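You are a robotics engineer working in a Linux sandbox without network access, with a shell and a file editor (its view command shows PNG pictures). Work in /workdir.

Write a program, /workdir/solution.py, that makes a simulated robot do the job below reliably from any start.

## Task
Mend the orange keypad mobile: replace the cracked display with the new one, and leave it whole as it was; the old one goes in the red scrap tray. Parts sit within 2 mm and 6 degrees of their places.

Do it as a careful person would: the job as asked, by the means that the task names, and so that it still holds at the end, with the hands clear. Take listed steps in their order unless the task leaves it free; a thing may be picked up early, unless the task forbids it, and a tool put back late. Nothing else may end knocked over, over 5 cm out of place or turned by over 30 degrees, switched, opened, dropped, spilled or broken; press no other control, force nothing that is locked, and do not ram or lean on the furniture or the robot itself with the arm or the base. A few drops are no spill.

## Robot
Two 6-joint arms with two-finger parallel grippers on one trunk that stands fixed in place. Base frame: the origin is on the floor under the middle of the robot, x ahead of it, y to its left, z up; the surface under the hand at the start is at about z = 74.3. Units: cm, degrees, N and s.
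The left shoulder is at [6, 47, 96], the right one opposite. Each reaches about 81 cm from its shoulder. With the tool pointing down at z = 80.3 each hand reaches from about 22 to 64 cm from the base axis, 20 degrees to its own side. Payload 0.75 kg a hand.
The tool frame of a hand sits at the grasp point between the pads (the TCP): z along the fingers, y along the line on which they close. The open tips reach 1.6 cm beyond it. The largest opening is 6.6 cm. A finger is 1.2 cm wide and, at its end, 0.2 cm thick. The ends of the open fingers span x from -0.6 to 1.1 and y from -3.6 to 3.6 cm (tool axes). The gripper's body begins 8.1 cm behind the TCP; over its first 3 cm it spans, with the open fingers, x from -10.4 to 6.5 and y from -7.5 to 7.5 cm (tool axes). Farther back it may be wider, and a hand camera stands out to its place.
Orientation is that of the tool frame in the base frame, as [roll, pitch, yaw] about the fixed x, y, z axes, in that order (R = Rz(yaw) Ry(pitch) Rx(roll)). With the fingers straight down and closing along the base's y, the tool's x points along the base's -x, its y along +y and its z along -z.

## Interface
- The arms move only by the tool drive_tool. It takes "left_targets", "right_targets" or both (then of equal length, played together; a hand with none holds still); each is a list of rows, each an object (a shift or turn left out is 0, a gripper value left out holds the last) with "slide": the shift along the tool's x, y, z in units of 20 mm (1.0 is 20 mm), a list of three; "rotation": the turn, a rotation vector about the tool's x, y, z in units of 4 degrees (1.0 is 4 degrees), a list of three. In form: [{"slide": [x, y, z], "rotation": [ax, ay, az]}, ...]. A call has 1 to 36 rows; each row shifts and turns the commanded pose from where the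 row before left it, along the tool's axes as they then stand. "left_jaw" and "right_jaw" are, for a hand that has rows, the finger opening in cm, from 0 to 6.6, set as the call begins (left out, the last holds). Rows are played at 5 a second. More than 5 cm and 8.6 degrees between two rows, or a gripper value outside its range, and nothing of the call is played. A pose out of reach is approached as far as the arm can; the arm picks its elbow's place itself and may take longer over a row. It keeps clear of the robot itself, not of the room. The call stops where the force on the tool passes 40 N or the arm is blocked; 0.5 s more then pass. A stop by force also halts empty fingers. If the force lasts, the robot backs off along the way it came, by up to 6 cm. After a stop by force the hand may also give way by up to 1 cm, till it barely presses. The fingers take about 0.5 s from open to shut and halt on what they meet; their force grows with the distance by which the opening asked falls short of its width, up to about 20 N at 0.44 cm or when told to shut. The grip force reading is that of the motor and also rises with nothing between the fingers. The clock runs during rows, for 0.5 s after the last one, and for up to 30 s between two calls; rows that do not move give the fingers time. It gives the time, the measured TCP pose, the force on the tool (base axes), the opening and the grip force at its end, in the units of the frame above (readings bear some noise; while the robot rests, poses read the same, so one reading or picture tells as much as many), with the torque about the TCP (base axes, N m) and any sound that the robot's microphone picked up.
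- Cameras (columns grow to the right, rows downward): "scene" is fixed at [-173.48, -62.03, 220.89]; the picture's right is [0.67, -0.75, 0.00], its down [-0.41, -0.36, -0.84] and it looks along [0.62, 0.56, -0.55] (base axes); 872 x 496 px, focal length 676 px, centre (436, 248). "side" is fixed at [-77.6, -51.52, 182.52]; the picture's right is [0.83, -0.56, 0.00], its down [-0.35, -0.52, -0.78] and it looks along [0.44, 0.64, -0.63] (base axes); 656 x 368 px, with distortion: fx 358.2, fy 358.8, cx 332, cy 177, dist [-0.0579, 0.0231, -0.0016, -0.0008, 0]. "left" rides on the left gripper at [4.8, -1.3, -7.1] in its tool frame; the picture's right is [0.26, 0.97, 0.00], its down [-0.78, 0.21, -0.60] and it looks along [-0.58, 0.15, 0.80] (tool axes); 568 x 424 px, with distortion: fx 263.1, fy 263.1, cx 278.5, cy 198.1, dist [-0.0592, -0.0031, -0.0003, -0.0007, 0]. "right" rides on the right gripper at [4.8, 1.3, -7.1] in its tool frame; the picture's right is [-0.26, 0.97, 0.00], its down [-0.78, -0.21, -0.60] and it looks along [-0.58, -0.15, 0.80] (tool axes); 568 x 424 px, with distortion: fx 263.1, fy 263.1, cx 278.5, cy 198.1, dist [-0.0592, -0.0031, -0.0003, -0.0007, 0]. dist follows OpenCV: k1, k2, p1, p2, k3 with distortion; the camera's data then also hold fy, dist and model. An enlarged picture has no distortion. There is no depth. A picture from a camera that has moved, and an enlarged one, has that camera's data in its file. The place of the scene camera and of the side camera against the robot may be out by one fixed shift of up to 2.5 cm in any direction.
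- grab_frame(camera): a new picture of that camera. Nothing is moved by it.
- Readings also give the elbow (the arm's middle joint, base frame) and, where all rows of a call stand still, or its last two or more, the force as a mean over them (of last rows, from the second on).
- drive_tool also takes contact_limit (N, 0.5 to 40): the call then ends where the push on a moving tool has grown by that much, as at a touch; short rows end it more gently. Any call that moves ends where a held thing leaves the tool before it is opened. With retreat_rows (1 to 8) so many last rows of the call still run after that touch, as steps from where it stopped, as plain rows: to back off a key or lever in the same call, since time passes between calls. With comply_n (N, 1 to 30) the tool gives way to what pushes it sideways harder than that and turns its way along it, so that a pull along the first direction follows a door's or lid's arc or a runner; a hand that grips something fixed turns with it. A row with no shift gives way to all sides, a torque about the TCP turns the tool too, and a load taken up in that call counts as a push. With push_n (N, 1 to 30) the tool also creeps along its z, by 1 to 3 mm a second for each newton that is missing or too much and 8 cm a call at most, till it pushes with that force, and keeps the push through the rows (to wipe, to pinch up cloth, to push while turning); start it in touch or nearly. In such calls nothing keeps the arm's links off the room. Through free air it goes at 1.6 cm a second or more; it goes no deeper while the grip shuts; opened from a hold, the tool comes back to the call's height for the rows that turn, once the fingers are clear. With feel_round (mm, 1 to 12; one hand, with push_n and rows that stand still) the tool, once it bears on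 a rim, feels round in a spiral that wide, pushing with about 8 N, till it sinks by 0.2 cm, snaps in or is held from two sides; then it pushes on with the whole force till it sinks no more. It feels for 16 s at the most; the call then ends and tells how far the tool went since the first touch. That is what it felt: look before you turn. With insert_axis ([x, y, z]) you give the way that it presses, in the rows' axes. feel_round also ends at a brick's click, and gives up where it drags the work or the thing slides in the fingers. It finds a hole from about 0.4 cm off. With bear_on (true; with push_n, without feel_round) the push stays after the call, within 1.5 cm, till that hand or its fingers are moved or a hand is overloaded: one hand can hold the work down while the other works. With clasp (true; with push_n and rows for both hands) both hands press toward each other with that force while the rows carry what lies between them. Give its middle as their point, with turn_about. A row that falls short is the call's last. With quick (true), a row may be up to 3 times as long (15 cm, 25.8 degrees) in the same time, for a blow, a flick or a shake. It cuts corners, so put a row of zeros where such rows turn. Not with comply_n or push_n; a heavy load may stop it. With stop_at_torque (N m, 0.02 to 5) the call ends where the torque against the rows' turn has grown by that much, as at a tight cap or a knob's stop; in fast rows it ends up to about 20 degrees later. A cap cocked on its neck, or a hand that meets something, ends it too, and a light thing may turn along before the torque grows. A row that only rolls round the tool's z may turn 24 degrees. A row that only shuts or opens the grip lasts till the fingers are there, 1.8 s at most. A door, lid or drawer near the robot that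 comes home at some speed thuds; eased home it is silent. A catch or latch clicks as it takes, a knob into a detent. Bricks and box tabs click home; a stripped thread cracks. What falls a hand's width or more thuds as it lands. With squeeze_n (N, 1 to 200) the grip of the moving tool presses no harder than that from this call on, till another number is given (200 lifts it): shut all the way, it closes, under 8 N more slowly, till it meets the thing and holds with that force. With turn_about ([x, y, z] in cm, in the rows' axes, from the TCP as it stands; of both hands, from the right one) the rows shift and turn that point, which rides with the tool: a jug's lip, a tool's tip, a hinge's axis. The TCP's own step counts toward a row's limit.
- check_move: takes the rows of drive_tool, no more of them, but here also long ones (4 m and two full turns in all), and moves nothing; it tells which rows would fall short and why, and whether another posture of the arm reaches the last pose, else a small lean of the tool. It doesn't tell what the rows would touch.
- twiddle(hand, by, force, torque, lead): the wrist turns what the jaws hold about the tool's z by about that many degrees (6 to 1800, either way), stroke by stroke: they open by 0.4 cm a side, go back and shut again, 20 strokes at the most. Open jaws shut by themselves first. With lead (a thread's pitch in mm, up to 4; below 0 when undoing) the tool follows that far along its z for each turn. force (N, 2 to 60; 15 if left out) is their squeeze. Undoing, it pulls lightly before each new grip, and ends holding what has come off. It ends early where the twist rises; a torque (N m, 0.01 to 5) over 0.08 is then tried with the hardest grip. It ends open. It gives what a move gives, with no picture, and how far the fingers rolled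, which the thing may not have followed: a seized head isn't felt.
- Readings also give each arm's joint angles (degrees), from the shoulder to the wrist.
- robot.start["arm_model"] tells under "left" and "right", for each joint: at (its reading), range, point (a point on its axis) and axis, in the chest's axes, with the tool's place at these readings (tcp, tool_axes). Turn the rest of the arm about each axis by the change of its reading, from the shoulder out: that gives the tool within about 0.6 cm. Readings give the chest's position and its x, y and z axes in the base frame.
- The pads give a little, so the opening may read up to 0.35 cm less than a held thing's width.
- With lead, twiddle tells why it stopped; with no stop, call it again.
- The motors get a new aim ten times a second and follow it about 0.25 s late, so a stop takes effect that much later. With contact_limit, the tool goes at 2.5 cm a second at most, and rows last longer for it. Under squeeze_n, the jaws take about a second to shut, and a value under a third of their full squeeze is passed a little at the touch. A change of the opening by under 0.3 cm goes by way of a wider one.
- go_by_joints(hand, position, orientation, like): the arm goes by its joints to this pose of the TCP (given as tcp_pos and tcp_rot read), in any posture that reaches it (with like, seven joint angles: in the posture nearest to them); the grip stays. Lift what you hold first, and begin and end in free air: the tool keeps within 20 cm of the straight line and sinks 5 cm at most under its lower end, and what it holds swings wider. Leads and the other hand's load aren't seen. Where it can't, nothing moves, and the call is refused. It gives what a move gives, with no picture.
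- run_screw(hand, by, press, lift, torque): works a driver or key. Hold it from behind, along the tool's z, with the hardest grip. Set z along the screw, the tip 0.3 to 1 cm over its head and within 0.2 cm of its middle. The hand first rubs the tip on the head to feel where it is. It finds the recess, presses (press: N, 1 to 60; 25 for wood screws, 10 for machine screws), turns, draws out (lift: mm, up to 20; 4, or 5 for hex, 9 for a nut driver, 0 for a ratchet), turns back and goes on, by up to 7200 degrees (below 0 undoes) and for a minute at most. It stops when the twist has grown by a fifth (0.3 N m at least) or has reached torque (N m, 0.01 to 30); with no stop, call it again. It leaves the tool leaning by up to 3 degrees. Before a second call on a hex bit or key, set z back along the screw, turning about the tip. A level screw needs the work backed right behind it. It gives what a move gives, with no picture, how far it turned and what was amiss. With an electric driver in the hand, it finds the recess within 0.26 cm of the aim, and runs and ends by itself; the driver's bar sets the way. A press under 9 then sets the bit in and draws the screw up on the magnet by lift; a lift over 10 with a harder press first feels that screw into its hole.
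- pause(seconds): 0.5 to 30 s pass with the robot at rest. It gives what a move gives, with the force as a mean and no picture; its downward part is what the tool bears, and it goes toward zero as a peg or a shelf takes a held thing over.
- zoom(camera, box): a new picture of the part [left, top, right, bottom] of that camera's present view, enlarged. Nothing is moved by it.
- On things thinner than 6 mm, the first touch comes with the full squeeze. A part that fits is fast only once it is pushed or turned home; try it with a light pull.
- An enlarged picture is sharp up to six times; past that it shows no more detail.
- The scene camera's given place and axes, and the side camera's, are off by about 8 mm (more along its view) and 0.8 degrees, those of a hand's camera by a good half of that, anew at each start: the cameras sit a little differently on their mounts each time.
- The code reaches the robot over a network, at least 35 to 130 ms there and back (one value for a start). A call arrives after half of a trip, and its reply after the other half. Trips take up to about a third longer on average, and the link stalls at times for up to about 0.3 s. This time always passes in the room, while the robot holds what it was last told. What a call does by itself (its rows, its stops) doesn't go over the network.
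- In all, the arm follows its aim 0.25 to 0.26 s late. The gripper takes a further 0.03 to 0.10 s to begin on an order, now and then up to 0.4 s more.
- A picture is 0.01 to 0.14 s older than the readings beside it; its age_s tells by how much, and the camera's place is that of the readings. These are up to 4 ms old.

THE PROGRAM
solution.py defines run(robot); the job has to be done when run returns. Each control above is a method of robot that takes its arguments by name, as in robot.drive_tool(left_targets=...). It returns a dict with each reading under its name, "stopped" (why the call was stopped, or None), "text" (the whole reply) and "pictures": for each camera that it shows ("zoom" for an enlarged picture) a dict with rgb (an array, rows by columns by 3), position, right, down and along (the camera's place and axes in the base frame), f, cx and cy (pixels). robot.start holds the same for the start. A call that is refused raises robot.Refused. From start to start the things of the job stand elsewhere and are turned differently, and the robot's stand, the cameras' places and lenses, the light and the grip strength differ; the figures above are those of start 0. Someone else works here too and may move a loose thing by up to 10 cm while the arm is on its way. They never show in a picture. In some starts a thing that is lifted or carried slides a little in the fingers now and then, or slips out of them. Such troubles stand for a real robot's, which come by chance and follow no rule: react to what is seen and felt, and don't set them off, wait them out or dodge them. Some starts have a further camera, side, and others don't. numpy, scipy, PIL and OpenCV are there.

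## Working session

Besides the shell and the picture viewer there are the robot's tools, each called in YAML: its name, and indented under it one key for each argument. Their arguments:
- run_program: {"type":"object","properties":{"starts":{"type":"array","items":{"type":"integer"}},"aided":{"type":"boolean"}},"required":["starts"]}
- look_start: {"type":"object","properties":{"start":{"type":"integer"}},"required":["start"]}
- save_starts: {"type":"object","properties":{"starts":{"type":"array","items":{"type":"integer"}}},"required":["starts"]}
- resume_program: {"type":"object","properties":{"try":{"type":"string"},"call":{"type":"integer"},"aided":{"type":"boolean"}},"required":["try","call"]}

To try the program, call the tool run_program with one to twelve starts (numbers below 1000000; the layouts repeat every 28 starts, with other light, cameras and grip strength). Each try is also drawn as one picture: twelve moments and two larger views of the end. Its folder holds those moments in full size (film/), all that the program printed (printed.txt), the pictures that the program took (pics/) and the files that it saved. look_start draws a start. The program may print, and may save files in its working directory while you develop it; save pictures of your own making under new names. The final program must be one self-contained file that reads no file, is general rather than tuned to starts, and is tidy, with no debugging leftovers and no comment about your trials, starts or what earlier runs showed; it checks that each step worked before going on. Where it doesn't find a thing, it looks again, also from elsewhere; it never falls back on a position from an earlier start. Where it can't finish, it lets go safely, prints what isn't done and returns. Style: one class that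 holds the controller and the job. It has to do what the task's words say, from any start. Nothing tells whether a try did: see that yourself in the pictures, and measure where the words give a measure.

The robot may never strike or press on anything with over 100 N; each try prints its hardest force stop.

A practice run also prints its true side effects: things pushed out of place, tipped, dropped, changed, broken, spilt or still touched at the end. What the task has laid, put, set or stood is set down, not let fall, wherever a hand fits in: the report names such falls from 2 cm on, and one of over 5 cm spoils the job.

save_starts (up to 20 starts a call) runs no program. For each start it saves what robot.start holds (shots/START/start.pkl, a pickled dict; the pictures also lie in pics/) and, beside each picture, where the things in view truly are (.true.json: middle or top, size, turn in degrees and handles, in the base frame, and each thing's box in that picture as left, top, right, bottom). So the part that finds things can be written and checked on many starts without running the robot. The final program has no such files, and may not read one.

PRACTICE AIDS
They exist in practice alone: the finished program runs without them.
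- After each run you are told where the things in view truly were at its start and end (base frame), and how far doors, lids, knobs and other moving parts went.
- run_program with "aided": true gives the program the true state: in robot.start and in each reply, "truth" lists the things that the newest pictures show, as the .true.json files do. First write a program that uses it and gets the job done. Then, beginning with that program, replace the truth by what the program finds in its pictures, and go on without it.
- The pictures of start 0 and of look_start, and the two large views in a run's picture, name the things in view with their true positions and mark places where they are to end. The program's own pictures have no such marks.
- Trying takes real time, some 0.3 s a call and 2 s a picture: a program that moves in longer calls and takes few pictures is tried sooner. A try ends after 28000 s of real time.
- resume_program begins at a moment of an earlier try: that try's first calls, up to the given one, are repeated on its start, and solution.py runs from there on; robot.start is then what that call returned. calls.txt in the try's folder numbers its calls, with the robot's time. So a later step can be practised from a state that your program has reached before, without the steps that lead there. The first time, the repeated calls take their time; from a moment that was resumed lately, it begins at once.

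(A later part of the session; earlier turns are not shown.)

```bash
cd /workdir && cat src/1_base.py
```

```text
"""Mends the keypad mobile: takes it apart, swaps the cracked display for the new one and closes it again.

Lengths are in cm, angles in degrees, poses are 4x4 matrices. The work is done in the jig's frame: its origin is the
middle of the jig's top, x points to the phone's camera end and z up. A part's origin is the middle of its foot.
"""
from contextlib import suppress
from types import SimpleNamespace as Record

import cv2
import numpy as np
from numpy.linalg import inv, norm
from scipy.fft import irfft2, rfft2
from scipy.spatial.transform import Rotation


# ---------------------------------------------------------------- poses

def pose(rotation=None, position=(0, 0, 0)):
    T = np.eye(4)
    T[:3, 3] = position
    if rotation is not None:
        T[:3, :3] = rotation
    return T


def rotation_by(vector):
    return cv2.Rodrigues(np.radians(np.asarray(vector, float)))[0]


def shift(x=0.0, y=0.0, z=0.0):
    return pose(None, (x, y, z))


def turn(x=0.0, y=0.0, z=0.0):
    return pose(rotation_by((x, y, z)))


def apply(T, points):
    return np.asarray(points, float) @ np.swapaxes(T[..., :3, :3], -1, -2) + (T[..., None, :3, 3] if T.ndim > 2
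                                                                              else T[:3, 3])


def twist(x):
    return pose(rotation_by(x[3:]), x[:3])


def untwist(T):
    return np.r_[T[:3, 3], np.degrees(Rotation.from_matrix(T[:3, :3]).as_rotvec())]


def gap(A, B):
    """Shift and turn from pose A to pose B, in the frame that both are given in."""
    return untwist(pose(B[:3, :3] @ A[:3, :3].T, B[:3, 3] - A[:3, 3]))


def between(A, B, share):
    step = gap(A, B) * share
    return pose(rotation_by(step[3:]) @ A[:3, :3], A[:3, 3] + step[:3])


def heading(T):
    """The turn about the vertical, by whichever of the x and y axes lies flatter."""
    x, y = (T[0, 0], T[1, 0]) if abs(T[2, 0]) < abs(T[2, 1]) + 0.3 else (T[1, 1], -T[0, 1])
    return np.degrees(np.arctan2(y, x))


def slope(T):
    return np.degrees(np.arccos(np.clip(T[2, 2], -1, 1)))


def levelled(T, z):
    return shift(T[0, 3], T[1, 3], z) @ turn(z=heading(T))


def unit(v):
    return v / np.maximum(norm(v, axis=-1, keepdims=True), 1e-9)


# ---------------------------------------------------------------- what the things look like

# Each colour with the share by which its brightness varies.
COLOURS = {
    'mat': ((80, 130, 168), .25), 'wall': ((80, 115, 145), .4), 'metal': ((170, 165, 163), .35),
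    'red': ((170, 44, 42), .3), 'orange': ((250, 136, 62), .15), 'stripe': ((203, 102, 46), .03),
    'black': ((42, 40, 42), .3), 'dark': ((80, 81, 82), .25), 'shade': ((58, 58, 60), .45),
    'grey': ((145, 145, 148), .12), 'yellow': ((250, 195, 50), .2), 'lens': ((80, 72, 62), .3),
    'white': ((215, 216, 210), .12), 'key': ((146, 149, 140), .05), 'sheet': ((145, 141, 130), .12),
    'green': ((54, 170, 78), .15), 'navy': ((45, 70, 108), .25), 'flex': ((215, 132, 50), .2),
    'gold': ((160, 122, 42), .55), 'glass': ((30, 40, 95), .5), 'cell': ((48, 108, 74), .2), 'pad': ((185, 146, 60), .3),
}
COLOUR_INDEX = {name: i for i, name in enumerate(COLOURS)}
RGB = np.array([rgb for rgb, _ in COLOURS.values()], np.float32)
SPREAD = np.array([spread for _, spread in COLOURS.values()], np.float32)
GLOSSY = np.isin(list(COLOURS), ['red', 'orange', 'stripe', 'yellow', 'green', 'flex', 'gold', 'cell', 'pad'])


def contrast_tables(ceiling):
    """For each pair of colours, clipped at a ceiling: the channel weights that best tell them apart, and how well."""
    rgb = np.minimum(RGB, ceiling)
    varying = SPREAD[:, None] * RGB * (RGB < ceiling)
    variance = varying[:, :, None] * varying[:, None]
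    step = rgb[:, None] - rgb
    w = np.linalg.solve(14 ** 2 * np.eye(3) + variance[:, None] + variance, step[..., None])[..., 0]
    power = np.maximum((w * step).sum(-1), 1e-6)
    return np.float32(w / power[..., None]), np.sqrt(power)


def block(colour, x, y, z, corner=0.05, bevel=0.0, edges='t', side=None):
    """A box. Its top (t) and bottom (b) outlines, short of its rounded corners, are looked for in pictures.

    Its other edges (o) are looked for only when it is seen from the side or from below.
    """
    return Record(colour=colour, side=side or colour, lo=np.array([x[0], y[0], z[0]], float),
                  hi=np.array([x[1], y[1], z[1]], float), round=False, corner=corner, bevel=bevel, edges=edges)


def patch(colour, x, y, z, edges='t'):
    return block(colour, x, y, (z - 0.01, z + 0.003), 0.02, edges=edges)


def disc(colour, x, y, z, rx, ry=None, edges='t'):
    solid = patch(colour, (x - rx, x + rx), (y - (ry or rx), y + (ry or rx)), z, edges)
    solid.round = True
    return solid


def pair(near, far):
    return [(near, far), (-far, -near)]


def outline(solid, up, step):
    """Points along the top or bottom outline of a solid, each with its direction."""
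    middle, half = (solid.lo + solid.hi) / 2, (solid.hi - solid.lo) / 2
    middle[2] += up * (half[2] - solid.bevel)
    if solid.round:
        count = max(4, int(1.5 * np.pi * (half[0] + half[1]) / step))
        for a in np.linspace(0, 2 * np.pi, count, endpoint=False):
            yield middle + half * (np.cos(a), np.sin(a), 0), half * (-np.sin(a), np.cos(a), 0)
        return
    for axis in (0, 1):
        length = max(half[axis] - solid.corner - 0.04, 0)
        count = max(1, round(2 * length / step))
        along, across = np.eye(3)[axis], np.eye(3)[1 - axis]
        for t in ((np.arange(count) + 0.5) / count * 2 - 1) * length:
            for sign in (1, -1):
                yield middle + along * t + across * sign * (half[1 - axis] - solid.bevel), np.cross([0, 0, sign], across)


def other_edges(solid, step):
    yield from outline(solid, -1, step)
    for x, y, z in box_corners(solid.lo + solid.bevel, solid.hi - solid.bevel)[1::2]:
        for below in np.arange(step, z - solid.lo[2] - step / 2, step):
            yield np.array([x, y, z - below]), np.array([0, 0, 1.0])


def shape(solids, step=0.2):
    edges = [(point, direction, {'t': 1, 'b': -1, 'o': 0}[face], solid.bevel, i)
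             for i, solid in enumerate(solids) for face in solid.edges for point, direction
             in (other_edges(solid, step) if face == 'o' else outline(solid, 1 if face == 't' else -1, step))]
    points, directions, ups, bevels, owners = map(np.array, zip(*edges))
    directions = unit(directions)
    lo, hi = np.array([s.lo for s in solids]), np.array([s.hi for s in solids])
    return Record(lo=lo, hi=hi, round=np.array([s.round for s in solids]), low=lo.min(0), high=hi.max(0),
                  colour=np.array([[COLOUR_INDEX[s.colour], COLOUR_INDEX[s.side]] for s in solids]),
                  points=points, directions=directions, bevels=bevels, owners=owners, usual=ups != 0,
                  outward=np.cross(directions, [0, 0, 1.0]) + ups[:, None] * [0, 0, 1.0])


def box_corners(lo, hi):
    return np.array([(x, y, z) for x in (lo[0], hi[0]) for y in (lo[1], hi[1]) for z in (lo[2], hi[2])])


def display(face, marks):
    return shape([block('white', (-2.6, 2.6), (-2.1, 2.1), (0, 0.54), edges='tb'),
                  patch(face, (-2.49, 2.49), (-1.99, 1.99), 0.55, '' if face == 'white' else 't'),
                  patch('flex', (-2.6, -0.8), (-1, 1), 0.56), patch('dark', (-1.28, -0.93), (-0.78, 0.78), 0.6)] + marks)


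MAT = -2.0
JIG = shape(
    [block('mat', (-60, 60), (-60, 60), (MAT - 1, MAT), edges=''),
     block('wall', (-8.79, 8.79), (-3.79, 3.79), (MAT, -0.06), edges=''),
     block('metal', (-8.8, 8.8), (-3.8, 3.8), (-0.06, 0), 0.5), disc('yellow', -4, -3.3, 0.04, 0.39)]
    + [block('red', x, (-2.2, 2.2), (0, 0.7), 0.1, 0.08) for x in pair(6.63, 7.59)]
    + [block('red', x, y, (0, 0.45), 0.1, 0.08) for x in pair(5.2, 6.2) for y in pair(2.7, 3.2)]
    # The phone's front shell and keypad, which stay in the jig.
    + [block('dark', (-6.6, 6.6), (-2.7, 2.7), (0.12, 0.3), 0.45, 0.08, 'b'),
       block('dark', (-6.6, -2.5), (-2.7, 2.7), (0.3, 0.9), 0.45),
       block('dark', (-2.5, 0.57), (-2.25, 2.25), (0.3, 0.9), edges=''),
       block('dark', (5.83, 6.6), (-2.7, 2.7), (0.3, 0.9), 0.45), patch('white', (-5.73, 0.3), (-2.12, 2.12), 0.9)]
    + [block('dark', (5, 6.1), y, (0.3, 0.9)) for y in pair(2.13, 2.7)]
    + [disc('key', -5.18 + 0.958 * i, y, 0.905, 0.3, 0.42) for i in range(6) for y in (-1.26, 0, 1.26)])
BOARD = shape(
    [block('navy', (-6.23, 6.23), (-2.37, 2.37), (0, 0.1)), block('metal', (0.32, 2.12), (-1.56, 1.56), (0.1, 0.42))]
    + [patch('pad', (-0.7, -0.28), (y - 0.14, y + 0.14), 0.14) for y in (-0.2, -0.7, -1.2)])
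FRAME = shape(
    [block('grey', (-6.15, 6.15), y, (0.67, 1.13), 0) for y in pair(2.1, 2.7)]
    + [block('grey', x, (-2.25, 2.25), (0.67, 1.15), 0) for x in pair(5.9, 6.6)]
    + [block('grey', x, (-2.1, 2.1), (0.67, 1.15), side='shade')
       for x in ((-5.95, -5.53), (-0.15, 0.23), (2.21, 2.6), (4.17, 4.57), (5.83, 5.95))]
    + [block('grey', x, y, (0.67, 1.15), side='shade')
       for x, half in (((-5.55, -0.1), 2.03), ((0.18, 2.25), 1.64), ((2.56, 4.2), 1.53), ((4.53, 5.87), 0.63))
       for y in pair(half, 2.12)]
    + [block('grey', x, (-2.7, 2.7), (0.57, 1.14), edges='') for x in pair(5.9, 6.45)]
    + [block('grey', (-2.45, 4.95), y, (0, 0.67), edges='b') for y in pair(2.4, 2.7)]
    + [block('grey', x, (-2.4, 2.4), (1.15, 1.42), edges='') for x in pair(6.0, 6.3)])
BATTERY = shape([block('cell', (-2.69, 2.62), (-2, 2), (0, 1.0), 0.1, 0.05, 'to'),
                 patch('white', (1.65, 2.53), (-1.92, 1.92), 1.08)]
                + [patch('pad', (2.05, 2.6), (y - 0.15, y + 0.15), -0.01) for y in (-0.2, -0.7, -1.2)], 0.13)
SPEAKER = shape([block('dark', (-0.77, 0.77), (-1.52, 1.52), (0, 0.97), bevel=0.03, edges='to'),
                 disc('white', 0.01, 0, 1.07, 0.55, 1.17), disc('dark', 0.01, 0, 1.1, 0.35, 0.885)], 0.15)
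CAMERA = shape([block('gold', (-0.595, 0.595), (-0.595, 0.595), (0, 0.9), edges='to'),
                disc('shade', 0, 0, 1.0, 0.415), disc('glass', 0, 0, 1.02, 0.211)], 0.08)
COVER_BODY = [block('orange', (-6.6, 6.6), (-2.7, 2.7), (0.05, 0.9), 0.45, 0.08, 'tb'), disc('lens', 5.2, 0, 0.92, 0.55)]
COVER = shape(
    COVER_BODY + [patch('stripe', (-5.29 + 0.54 * k, -5.07 + 0.54 * k), (-1.66, 1.66), 0.91) for k in range(10)]
    + [disc('lens', x, y, 0.9, 0.1, edges='') for x in (2.93, 3.35, 3.77) for y in np.arange(-2.5, 3) * 0.51])
TRAY_FLOOR = 0.4
TRAY = shape([block('red', (-5.4, 5.4), (-4.4, 4.4), (0, TRAY_FLOOR), edges='')]
             + [block('red', x, (-4.7, 4.7), (0, 2.4), 1.0) for x in pair(5.2, 5.75)]
             + [block('red', (-5.7, 5.7), y, (0, 2.4), 1.0) for y in pair(4.2, 4.75)], 0.3)


def kind(title, form, seat=(0, 0, 0), rim=0.0, low=0.0, width=0.0, along=(0,), others=(), symmetry=360, clicks=0):
    """A thing of the job.

    rim: how far over its seat it rests when it misses it. low: the lowest that a fingertip goes over its foot.
    width, along: the grip across it and the places along it where the fingers have room in the phone.
    others: grips (x, y, turn, width) for outside the phone. clicks: how many catches hold once it is home.
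    """
    grips = [(x, 0, 0, width, True) for x in along] + [(*grip, False) for grip in others]
    hull = np.stack(np.meshgrid(*np.linspace(form.low[:2], form.high[:2], 14).T, (0, form.high[2])), -1).reshape(-1, 3)
    return Record(title=title, shape=form, hull=hull, middle=np.array([0, 0, 0.55 * form.high[2]]), seat=shift(*seat),
                  long=form.high[0] > 5, rim=rim, low=low, grips=grips, symmetry=symmetry, clicks=clicks)


OFF_CENTRE = [(x, 0, 0, 5.4) for x in (-1.5, 1.5, -3, 3, -4.5, 4.5)]
DISPLAY = dict(seat=(3.2, 0, 0.3), rim=0.6, low=0.04, width=4.2, along=(-0.4, 0, -1.0),
               others=[(0.6, 0, 0, 4.2), (1.2, 0, 0, 4.2)] + [(0, y, 90, 5.2) for y in (0, -1.2, 1.2)])
KINDS = {
    'cover': kind('back cover', COVER, (0, 0, 1.5), 0.25, 0.27, 5.4, others=OFF_CENTRE, clicks=2),
    'battery': kind('battery', BATTERY, (-2.82, 0, 1), 0.5, 0.56, 4.0, (0, -0.8, 0.8),
                    [(0, y, 90, 5.36) for y in (0, -1, 1)]),
    'speaker': kind('speaker', SPEAKER, (3.38, 0, 1), 0.5, 0.54, 3.0, symmetry=180,
                    others=[(0, y, 90, 1.54) for y in (0, -0.7, 0.7)]),
    'camera': kind('camera module', CAMERA, (5.2, 0, 1), 0.5, 0.54, 1.2, (-0.08,), [(0, 0, 90, 1.2)], symmetry=90),
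    'frame': kind('middle frame', FRAME, (0, 0, 0.33), 0.7, 0.47, 5.4, clicks=1,
                  others=OFF_CENTRE + [(0.04, y, 90, 0.38) for y in (0, -0.7, 0.7)]),
    'board': kind('main board', BOARD, (0, 0, 0.9), 0.4, 0.1, 3.08, (1.2,), [(1.22, 0, 90, 1.78)]),
    'old': kind('cracked display', display('sheet', []), **DISPLAY),
    'new': kind('new display', display('white', [disc('green', 1.3, 0.1, 0.56, 0.7)]), **DISPLAY),
    'tray': kind('scrap tray', TRAY, symmetry=180),
}
STACK = ['cover', 'battery', 'speaker', 'camera', 'frame', 'board']
# What has to be out of the phone before a part can be taken out or put in, from the top down.
ABOVE = {'old': STACK, 'new': STACK, 'board': STACK[:5], 'frame': STACK[:4], 'camera': STACK[:1], 'speaker': STACK[:1],
         'battery': STACK[:1], 'cover': [], 'tray': []}
# How far frame and cover stand over their seats till their catches hold.
PROUD = 0.17


# ---------------------------------------------------------------- pictures

def lens_of(shot):
    axes = np.array([shot['right'], shot['down'], shot['along']]).T
    return Record(f=np.array([shot['f'], shot.get('fy', shot['f'])]), c=np.array([shot['cx'], shot['cy']]) - 0.5,
                  k=np.array(shot.get('dist', [0] * 5), float), size=np.array(shot['rgb'].shape[1::-1]),
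                  given=pose(Rotation.from_matrix(axes).as_matrix(), shot['position']))


def bluish(rgb):
    return (rgb[..., 2] > 1.3 * rgb[..., 0]) & (rgb[..., 1] > 1.12 * rgb[..., 0]) & (rgb[..., 2] > 45)


def picture(shot, gain=(1, 1, 1), scene=()):
    """A picture, balanced so that the mat has its known colour; by the given gain where little mat shows."""
    pic = lens_of(shot)
    rgb = shot['rgb'].astype(np.float32)
    uv = np.stack(np.meshgrid(*(np.arange(0.0, n, 6) for n in pic.size)), -1).reshape(-1, 2)
    coarse = rgb[::6, ::6].reshape(-1, 3)
    mat = coarse[bluish(coarse) & (cast(scene, rays(pic, uv))[1] <= COLOUR_INDEX['mat'])]
    pic.gain = RGB[COLOUR_INDEX['mat']] / np.median(mat, axis=0) if len(mat) > 200 else np.float32(gain)
    pic.rgb, pic.ceiling = rgb * pic.gain, 247 * pic.gain
    pic.contrast, pic.quality = contrast_tables(pic.ceiling)
    pic.hidden = np.zeros(rgb.shape[:2], np.uint8)
    return pic


def project(lens, X):
    z = np.maximum(X[..., 2], 1e-3)
    x, y, k = X[..., 0] / z, X[..., 1] / z, lens.k
    r2 = np.minimum(x * x + y * y, 3.0)
    radial = 1 + r2 * (k[0] + r2 * k[1])
    return np.stack([x * radial + 2 * k[2] * x * y + k[3] * (r2 + 2 * x * x),
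                     y * radial + 2 * k[3] * x * y + k[2] * (r2 + 2 * y * y)], -1) * lens.f + lens.c


def rays(lens, uv):
< truncated lines 299-387 >
...n_view(pic, uv) & (X[:, 2] > 2) & ((X[:, :2] ** 2).sum(1) < 2.4 * X[:, 2] ** 2)
    X, direction, owner, uv = X[ok], direction[ok], owner[ok], uv[ok]
    tangent = unit(project(pic, X + 0.01 * direction) - uv)
    normal = np.c_[-tangent[:, 1], tangent[:, 0]]
    flanks = (uv[:, None] + normal[:, None] * [[-1.6], [1.6]]).reshape(-1, 2)
    depth, colour, member, solid = (a.reshape(-1, 2) for a in cast(scene, rays(pic, flanks)))
    own = (member == owner[:, :1]) & (solid == owner[:, 1:]) & (np.abs(depth - X[:, 2:]) < 0.5)
    ok = own.any(1) & ~(~own & (depth < X[:, 2:] - 0.25)).any(1) & (colour.min(1) >= 0)
    ok &= pic.quality[colour[:, 1], colour[:, 0]] > 1.3
    # The outline of a thing in front must not be taken for an edge that runs close beside it.
    others = [member for k, member in enumerate(scene) if k not in moving and member[0] is not JIG]
    beside = (uv[:, None] + normal[:, None] * [[-7], [7]]).reshape(-1, 2)
    ok &= cast(others, rays(pic, beside))[0].reshape(-1, 2).min(1) > X[:, 2] - 0.8
    return Record(X=X[ok], direction=direction[ok], uv=uv[ok], normal=normal[ok], tangent=tangent[ok],
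                  weights=pic.contrast[colour[ok, 1], colour[ok, 0]])


def edge_offsets(pic, edges, reach):
    """For each expected edge point: how many pixels off the edge lies, whether it was found, and its contrast."""
    steps = np.arange(-reach - 2, reach + 2.01, 0.5)
    uv = edges.uv[:, None] + edges.normal[:, None] * steps[:, None]
    profile = sum(sample(pic.rgb, uv + edges.tangent[:, None] * s) for s in (-1, 0, 1)) / 3
    profile = (profile * edges.weights[:, None]).sum(2)
    rise = (profile[:, 8:] - profile[:, :-8]) * 0.3 + (profile[:, 6:-2] - profile[:, 2:-6]) * 0.7
    steps, inner = steps[5:-5], rise[:, 1:-1]
    peak = (inner >= rise[:, :-2]) & (inner > rise[:, 2:]) & (inner > 0.16)
    score = np.where(peak, np.minimum(inner, 0.9) * np.exp(-0.7 * (steps / reach) ** 2), 0)
    best, i = score.argmax(1), np.arange(len(score))
    a, b, c = rise[i, best], rise[i, best + 1], rise[i, best + 2]
    return steps[best] + 0.25 * (a - c) / np.minimum(a - 2 * b + c, -1e-6), score[i, best] > 0, b


def edge_jacobian(pic, edges, T):
    """Pixels along each edge's normal for 1 cm or 1 degree of the frame T."""
    lever = edges.X - T[:3, 3]
    motions = [T[:3, i] for i in range(3)] + [np.cross(T[:3, i], lever) * np.pi / 180 for i in range(3)]
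    return np.stack([((project(pic, edges.X + 1e-3 * m) - edges.uv) * edges.normal).sum(1) * 1e3 for m in motions], 1)


def refine(pic, scene, moving, start, sigma, reaches=(6, 4, 2), traced=None):
    """Fits the frame with which the scene's moving members go to the picture's edges, from start and within sigma.

    The edges are those of the traced members, or of all that move. They are good to a pixel, or to 0.3 mm at best.
    """
    prior = np.diag(1 / np.asarray(sigma, float) ** 2)
    fit = nothing = Record(T=start, share=0.0, count=0, covariance=inv(prior))
    for reach in reaches:
        edges = visible_edges(pic, moved(scene, moving, fit.T @ inv(start)), traced or moving)
        if len(edges.X) < 8:
            return nothing
        grain = max(1, 0.03 * pic.f[0] / np.median(edges.X[:, 2]))
        offsets, found, strength = edge_offsets(pic, edges, round(reach * grain))
        offsets, J = offsets / grain, edge_jacobian(pic, edges, fit.T) / grain
        so_far, x = untwist(inv(start) @ fit.T), np.zeros(6)
        for scale in (reach, reach / 2, max(reach / 4, 0.6), max(reach / 5, 0.6)):
            w = found * np.minimum(strength, 0.7) / (1 + ((offsets - J @ x) / scale) ** 2) ** 2
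            information = J.T @ (J * w[:, None]) + prior
            x = np.linalg.solve(information, J.T @ (w * offsets) - prior @ so_far)
        good = found & (np.abs(offsets - J @ x) < 1.0)
        fit = Record(T=fit.T @ twist(x), share=good.mean(), count=int(good.sum()),
                     covariance=inv(information - 0.98 * prior))
    return fit


def search(pic, scene, moving, start, span, turns=(0,)):
    """The shift (up to span along the frame's x and y) and turn about its z with the most contrast on the edges."""
    edges = visible_edges(pic, scene, moving)
    if len(edges.X) < 8:
        return start
    some = np.linspace(0, len(edges.X) - 1, min(len(edges.X), 260)).astype(int)
    points, directions = apply(inv(start), edges.X[some]), edges.direction[some] @ start[:3, :3]
    scale = pic.f[0] / np.median(edges.X[:, 2])
    blur = float(np.clip(span * scale / 9, 1.2, 5.0))
    image, step = cv2.GaussianBlur(pic.rgb, (0, 0), blur * 0.6), blur * 1.2 / scale
    steps = np.arange(-np.ceil(span / step), np.ceil(span / step) + 1) * step
    shifts = np.stack(np.meshgrid(steps, steps, [0.0]), -1).reshape(-1, 3)
    best = (-np.inf, start)
    for angle in turns:
        R = rotation_by((0, 0, angle))
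        turned = points @ R.T
        uv = project(pic, apply(start, turned[None] + shifts[:, None]))
        tangent = unit(project(pic, apply(start, turned + 0.01 * directions @ R.T)) - project(pic, apply(start, turned)))
        normal = np.c_[-tangent[:, 1], tangent[:, 0]] * blur
        rise = ((sample(image, uv + normal) - sample(image, uv - normal)) * edges.weights[some]).sum(2)
        score = np.clip(rise, -0.1, 0.5).mean(1)
        if score.max() > best[0]:
            best = (score.max(), start @ pose(R, shifts[score.argmax()]))
    return best[1]


def agreement(pic, scene, k):
    """How much better the picture's colours fit the scene with member k than without it, from -1 to 1."""
    form, T = scene[k]
    box = project(pic, apply(T, box_corners(form.low, form.high)))
    lo, hi = np.clip(box.min(0), 0, pic.size), np.clip(box.max(0), 0, pic.size)
    uv = np.stack(np.meshgrid(*(np.linspace(a, b, 44) for a, b in zip(lo, hi))), -1).reshape(-1, 2)
    uv = uv[in_view(pic, uv)]
    directions = rays(pic, uv)
    depth, colour, _, _ = cast([scene[k]], directions)
    depth_behind, behind, _, _ = cast(scene[:k] + scene[k + 1:], directions)
    shows = (colour >= 0) & (depth < depth_behind + 0.3)
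    if shows.sum() < 30:
        return 0.0
    rgb = sample(pic.rgb, uv[shows][None])[0]
    return float((likeness(pic, rgb, colour[shows]) - likeness(pic, rgb, behind[shows])).mean())


# ---------------------------------------------------------------- maps of the bench, seen from above

CELL = 0.25
MAP_ORIGIN = np.array([-36.0, -32.0])
MAP = np.stack(np.meshgrid(np.arange(-36, 36, CELL), np.arange(-32, 28, CELL), [0.0]), -1)[:, :, 0]


def cells(points):
    """Map rows and columns of points."""
    at = np.clip(((points[..., :2] - MAP_ORIGIN) / CELL).round().astype(int), 0, np.array(MAP.shape[1::-1]) - 1)
    return at[..., 1], at[..., 0]


def disk(radius):
    return cv2.getStructuringElement(cv2.MORPH_ELLIPSE, (2 * round(radius / CELL) + 1,) * 2)


def grown(image, margin):
    return cv2.dilate(image, disk(margin))


def height_map(members):
    heights = np.full(MAP.shape[:2], MAT, np.float32)
    solids = [apply(T, box_corners(lo, hi)) for form, T in members for lo, hi in zip(form.lo, form.hi)
              if hi[2] - lo[2] > 0.05]
    for corners in sorted(solids, key=lambda c: c[:, 2].max()):
        polygon = cv2.convexHull(((corners[:, :2] - MAP_ORIGIN) / CELL * 16).round().astype(np.int32))
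        cv2.fillConvexPoly(heights, polygon, float(corners[:, 2].max()), shift=4)
    return heights


def stamp(form, angle):
    """The colour of a shape from straight above, turned by angle, on map cells round its origin (-1: none)."""
    reach = np.ceil(norm(form.high[:2]) / CELL)
    steps = np.arange(-reach, reach + 1) * CELL
    grid = np.stack(np.meshgrid(steps, steps, [500.0]), -1).reshape(-1, 3)
    from_above = shift(z=500) @ turn(x=180) @ turn(z=angle)
    return cast([(form, from_above)], grid * [1, -1, 1] / 500)[1].reshape(len(steps), -1)


def sightings(pic, view, scene, thing, levels):
    """Likely poses of a thing that is not part of the scene, best first. levels: (height, weight of each map cell)."""
    form, size = thing.shape, MAP.shape[:2]
    uv = np.stack(np.meshgrid(*(np.arange(0.5, n, 2) for n in pic.size)), -1)
    rgb = sample(pic.rgb, uv)
    explained = likeness(pic, rgb, cast(scene, rays(pic, uv).reshape(-1, 3))[1].reshape(uv.shape[:2]))
    colours = np.unique(form.colour[:, 0])
    gains = [(likeness(pic, rgb, c) - explained) * in_view(pic, uv) for c in colours]
    spectra, too_wide = [], disk(form.high[:2].min() + 1)
    for z, _ in levels:
        X = apply(view, MAP + (0, 0, z + form.high[2] * 0.8))
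        at = project(pic, X)
        seen = in_view(pic, at) & (X[..., 2] > 0.6 * norm(X, axis=-1))
        maps = [sample(gain, (at - 0.5) / 2) * seen for gain in gains]
        spectra.append(rfft2([m - cv2.morphologyEx(np.maximum(m, 0), cv2.MORPH_OPEN, too_wide) for m in maps]))
    found = []
    for angle in range(0, thing.symmetry, 10):
        labels = stamp(form, angle)
        masks = rfft2(np.float32([labels == c for c in colours]) / np.float32((labels >= 0).sum()), size).conj()
        for (z, weight), spectrum in zip(levels, spectra):
            score = np.float32(np.roll(irfft2((spectrum * masks).sum(0), size), len(labels) // 2, (0, 1)) * weight)
            for _ in range(2):
                row, column = np.unravel_index(score.argmax(), size)
                found.append((score[row, column], shift(*MAP[row, column, :2], z) @ turn(z=angle)))
                cv2.circle(score, (int(column), int(row)), len(labels) // 2, 0, -1)
    found.sort(key=lambda entry: -entry[0])
    best = []
    for score, T in found:
        if score > max(0.15, 0.5 * found[0][0]) and all(norm(T[:2, 3] - other[:2, 3]) > 1.5 for other in best):
            best.append(T)
    return best[:3]


# ---------------------------------------------------------------- the arm and its hand

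TIP = shift(z=1.6)
# Joints: waist, upper arm from the vertical, elbow bend, forearm roll, wrist pitch, tool roll.
FRICTION = np.array([0.18, 0.95, 0.5, 0.27, 0.33, 0.18])


def about(axis, angle):
    """Rotation matrices about the y (1) or z (2) axis, for any array of angles."""
    c, s = np.cos(np.radians(angle)), np.sin(np.radians(angle))
    i, j = (axis + 1) % 3, (axis + 2) % 3
    R = np.zeros(np.shape(angle) + (3, 3))
    R[..., axis, axis], R[..., i, i], R[..., j, j], R[..., j, i], R[..., i, j] = 1, c, c, s, -s
    return R


def forward(arm, q):
    upper = about(2, q[0]) @ about(1, q[1])
    lower = upper @ about(1, q[2])
    tool = lower @ about(2, q[3]) @ about(1, q[4]) @ about(2, q[5])
    return pose(tool, arm.shoulder + arm.links @ [upper[:, 2], lower[:, 2], tool[:, 2]])


def inverse(arm, T):
    """Joints for one tool pose or an array of them; the elbow comes out straight where it is out of reach."""
    upper, lower, hand = arm.links
    x, y, z = np.moveaxis(T[..., :3, 3] - hand * T[..., :3, 2] - arm.shoulder, -1, 0)
    bend = np.arccos(np.clip((x * x + y * y + z * z - upper ** 2 - lower ** 2) / (2 * upper * lower), -1, 1))
    lean = np.arctan2(np.hypot(x, y), z) - np.arctan2(lower * np.sin(bend), upper + lower * np.cos(bend))
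    waist = np.arctan2(y, x)
    W = np.swapaxes(about(2, np.degrees(waist)) @ about(1, np.degrees(lean + bend)), -1, -2) @ T[..., :3, :3]
    return np.degrees(np.stack([waist, lean, bend, np.arctan2(W[..., 1, 2], W[..., 0, 2]),
                                np.arccos(np.clip(W[..., 2, 2], -1, 1)), np.arctan2(W[..., 2, 1], -W[..., 2, 0])], -1))


def sag(q):
    """By how much the joints must be told to stand higher than wanted, for the arm's own weight."""
    upper, lower = np.sin(np.radians([q[1], q[1] + q[2]]))
    return np.array([0, -0.88 * upper - 0.47 * lower, -0.47 * lower, 0, -0.15, 0])


def hand_pose(direction, lean):
    """Fingers down, the camera on the side that direction names, and the tips swung toward that side by lean."""
    return turn(z=direction) @ turn(y=-lean) @ turn(x=180)


def finger_points(opening):
    return np.array([(x, side * (opening / 2 + y), -d) for d in (0, 0.6, 1.2, 2, 3, 4.5) for side in (1, -1)
                     for x in np.linspace(-0.5 - 0.35 * d, 0.5 + 0.21 * d, 3) for y in (0.1 * d, 0.21 + 0.42 * d)])


HAND_BODY = np.array([(x, y, -9.7) for x in np.linspace(-10.4, 6.5, 7) for y in np.linspace(-7.5, 7.5, 7)])


def finger_edges(opening):
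    """Points and directions along the outline of the fingers' ends, in the fingertips' frame."""
    points, directions = [], []
    for side in (1, -1):
        for a, b in (((0.49, 0, 0), (-0.49, 0, 0)), ((1.12, 1.47, -3), (0.49, 0.21, 0)),
                     ((-0.49, 0, 0), (-1.55, 0.3, -3))):
            a, b = ((np.array(p) + (0, opening / 2, 0)) * (1, side, 1) for p in (a, b))
            points += [a + (b - a) * u for u in np.linspace(0.1, 0.9, 13)]
            directions += [unit(b - a) * side] * 13
    return np.array(points), np.array(directions)


def finger_mask(pic, mount, opening):
    end = [(0.49, 0, 0), (-0.49, 0, 0), (0.49, 0.21, 0), (-0.49, 0.21, 0)]
    waist = [(1.4, 2.0, -4.2), (1.4, 0.38, -4.2), (-1.95, 0.38, -4.2), (-1.95, 2.0, -4.2)]
    root = [(x, y, z) for x, z in ((2.1, -5.6), (2.65, -6.4), (2.7, -8), (-3.3, -8)) for y in (0.66, 2.95)]
    mask = np.zeros(pic.size[::-1], np.uint8)
    for side in (1, -1):
        for hull in (end + waist, waist + root):
            X = apply(inv(mount), (np.array(hull) + (0, opening / 2, 0)) * (1, side, 1))
            X[:, 2] = np.maximum(X[:, 2], 0.8)
            cv2.fillConvexPoly(mask, cv2.convexHull(np.clip(project(pic, X), -4000, 4000).round().astype(np.int32)), 1)
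    return cv2.dilate(mask, np.ones((7, 7), np.uint8))


def fit_mount(mount, shots):
    """The camera's place against the fingertips, from (picture, opening) pairs, and the share of edges that fit."""
    mount = mount.copy()
    for reach in (45, 25, 12, 6, 3, 3):
        rows, offsets, view = [], [], inv(mount)
        for pic, opening in shots:
            points, directions = finger_edges(opening)
            X = apply(view, points)
            uv = project(pic, X)
            tangent = unit(project(pic, X + 0.01 * directions @ view[:3, :3].T) - uv)
            edges = Record(X=X, uv=uv, tangent=tangent, normal=np.c_[-tangent[:, 1], tangent[:, 0]],
                           weights=np.tile(pic.contrast[COLOUR_INDEX['mat'], COLOUR_INDEX['black']], (len(X), 1)))
            offset, found, _ = edge_offsets(pic, edges, reach)
            found &= ((uv > 3) & (uv < pic.size - 4)).all(1)
            rows.append(edge_jacobian(pic, edges, view)[found, :3])
            offsets.append(offset[found])
        J, offsets, x = np.vstack(rows), np.concatenate(offsets), np.zeros(3)
        for scale in (reach, reach / 2, reach / 4, reach / 4):
            w = 1 / (1 + ((offsets - J @ x) / scale) ** 2) ** 2
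            x = np.linalg.solve(J.T @ (J * w[:, None]) + np.eye(3), J.T @ (w * offsets))
        mount[:3, 3] -= x
    return mount, np.sum(np.abs(offsets - J @ x) < 1.2) / (len(shots) * len(X))
```

```bash
cd /workdir && sed -n 297,390p src/1_base.py
```

```text
def rays(lens, uv):
    d = np.concatenate([(uv - lens.c) / lens.f, np.ones(uv.shape[:-1] + (1,))], -1)
    for _ in range(6 if lens.k.any() else 0):
        d[..., :2] += (uv - project(lens, d)) / lens.f
    return d


def sample(image, uv):
    uv = uv.astype(np.float32)
    return cv2.remap(image, uv[..., 0], uv[..., 1], cv2.INTER_LINEAR, borderMode=cv2.BORDER_REPLICATE)


def in_view(pic, uv):
    at = np.clip(uv, 0, pic.size - 1).round().astype(int)
    return (uv > 4).all(-1) & (uv < pic.size - 5).all(-1) & (pic.hidden[at[..., 1], at[..., 0]] == 0)


def likeness(pic, rgb, colour):
    """From 0 to 1: how well pixels of a picture match a colour (one index, or one for each pixel)."""
    # Glare can make the main board as bright as the mat, but its blue stays the more violet one.
    red, green, blue = np.moveaxis(rgb, -1, 0)
    violet = np.clip(((red + blue) / 2 - green) / 4, 0, 1) * np.clip((blue - red) / 15 - 1, 0, 1)
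    mean, glossy = RGB[colour], GLOSSY[colour]
    length, tint = norm(mean, axis=-1), mean - mean.mean(-1, keepdims=True)
    rgb = np.where(rgb > pic.ceiling, np.maximum(rgb, mean), rgb)
    glare = rgb.mean(-1) - mean.mean(-1) * (rgb * tint).sum(-1) / ((tint ** 2).sum(-1) + 1)
    rgb = rgb - (np.clip(glare, 0, 0.15 * length) * glossy)[..., None]
    scale = (rgb * mean).sum(-1) / length ** 2
    hue_error = norm(rgb - scale[..., None] * mean, axis=-1) / (7 + 0.05 * norm(rgb, axis=-1))
    brightness_error = (scale - 1) / (SPREAD[colour] * 0.6 + 0.08 + 12 / length + 0.1 * glossy)
    match = 1 / (1 + ((hue_error ** 2 + brightness_error ** 2) / 3) ** 2)
    return np.select([np.equal(colour, COLOUR_INDEX['navy']), np.equal(colour, COLOUR_INDEX['mat'])],
                     [np.maximum(0.6 * match, violet), match * (1 - violet)], match).astype(np.float32)


def cast(scene, directions):
    """First hits of camera rays on a scene of (shape, pose in the camera's frame): depth, colour, member, solid."""
    depth = np.full(len(directions), 1e6)
    colour, member, solid = (np.full(len(directions), -1) for _ in range(3))
    for k, (form, T) in enumerate(scene):
        origin = (-T[:3, 3] @ T[:3, :3]).astype(np.float32)
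        v = (directions @ T[:3, :3]).astype(np.float32)
        v[np.abs(v) < 1e-7] = 1e-7
        a, b = (form.low - origin) / v, (form.high - origin) / v
        index = np.flatnonzero(np.minimum(a, b).max(1) <= np.maximum(a, b).min(1))
        v = v[index]
        enter = np.full((len(index), len(form.lo)), -1e9, np.float32)
        leave = -enter
        for axis in range(3):
            a, b = ((bound[:, axis] - origin[axis]).astype(np.float32) / v[:, axis, None] for bound in (form.lo, form.hi))
            near = np.minimum(a, b)
            enter, leave = np.maximum(enter, near), np.minimum(leave, np.maximum(a, b))
        hit, on_side, r = (enter <= leave) & (enter > 0), (enter > near).astype(int), form.round
        offset = 2 * (origin[:2] + enter[:, r, None] * v[:, None, :2]) - (form.lo + form.hi)[r, :2]
        hit[:, r] &= ((offset / (form.hi - form.lo)[r, :2]) ** 2).sum(-1) <= 1
        enter = np.where(hit, enter - 1e-5 * np.arange(len(form.lo)), 1e6)
        first = enter.argmin(1)
        t = enter[np.arange(len(first)), first]
        nearer = t < depth[index] - 1e-4
        index, first = index[nearer], first[nearer]
        depth[index], member[index], solid[index] = t[nearer], k, first
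        colour[index] = form.colour[first, on_side[nearer, first]]
    return depth, colour, member, solid


def apart(form, A, B):
    """How far the top corners of a shape lie apart, at the most, between two poses."""
    corners = box_corners(form.low, form.high)[1::2]
    return norm(apply(A, corners) - apply(B, corners), axis=1).max()


def moved(scene, moving, motion):
    return [(form, motion @ T if k in moving else T) for k, (form, T) in enumerate(scene)]


def visible_edges(pic, scene, moving):
    """The outline points of the scene's moving members that part two colours in this view."""
    X, direction, owner = [], [], []
    for k in moving:
        form, T = scene[k]
        points, along = apply(T, form.points), form.directions @ T[:3, :3].T
        side = unit(np.cross(along, points))
        side *= np.sign((side * (form.outward @ T[:3, :3].T)).sum(1))[:, None]
        used = form.usual | (unit(T[:3, 3]) @ T[:3, 2] > -0.55)
        X.append((points + side * form.bevels[:, None])[used])
        direction.append(along[used])
        owner.append(np.c_[np.full(len(points), k), form.owners][used])
    X, direction, owner = np.vstack(X), np.vstack(direction), np.vstack(owner)
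    uv = project(pic, X)
    ok = in_view(pic, uv) & (X[:, 2] > 2) & ((X[:, :2] ** 2).sum(1) < 2.4 * X[:, 2] ** 2)
    X, direction, owner, uv = X[ok], direction[ok], owner[ok], uv[ok]
    tangent = unit(project(pic, X + 0.01 * direction) - uv)
    normal = np.c_[-tangent[:, 1], tangent[:, 0]]
```

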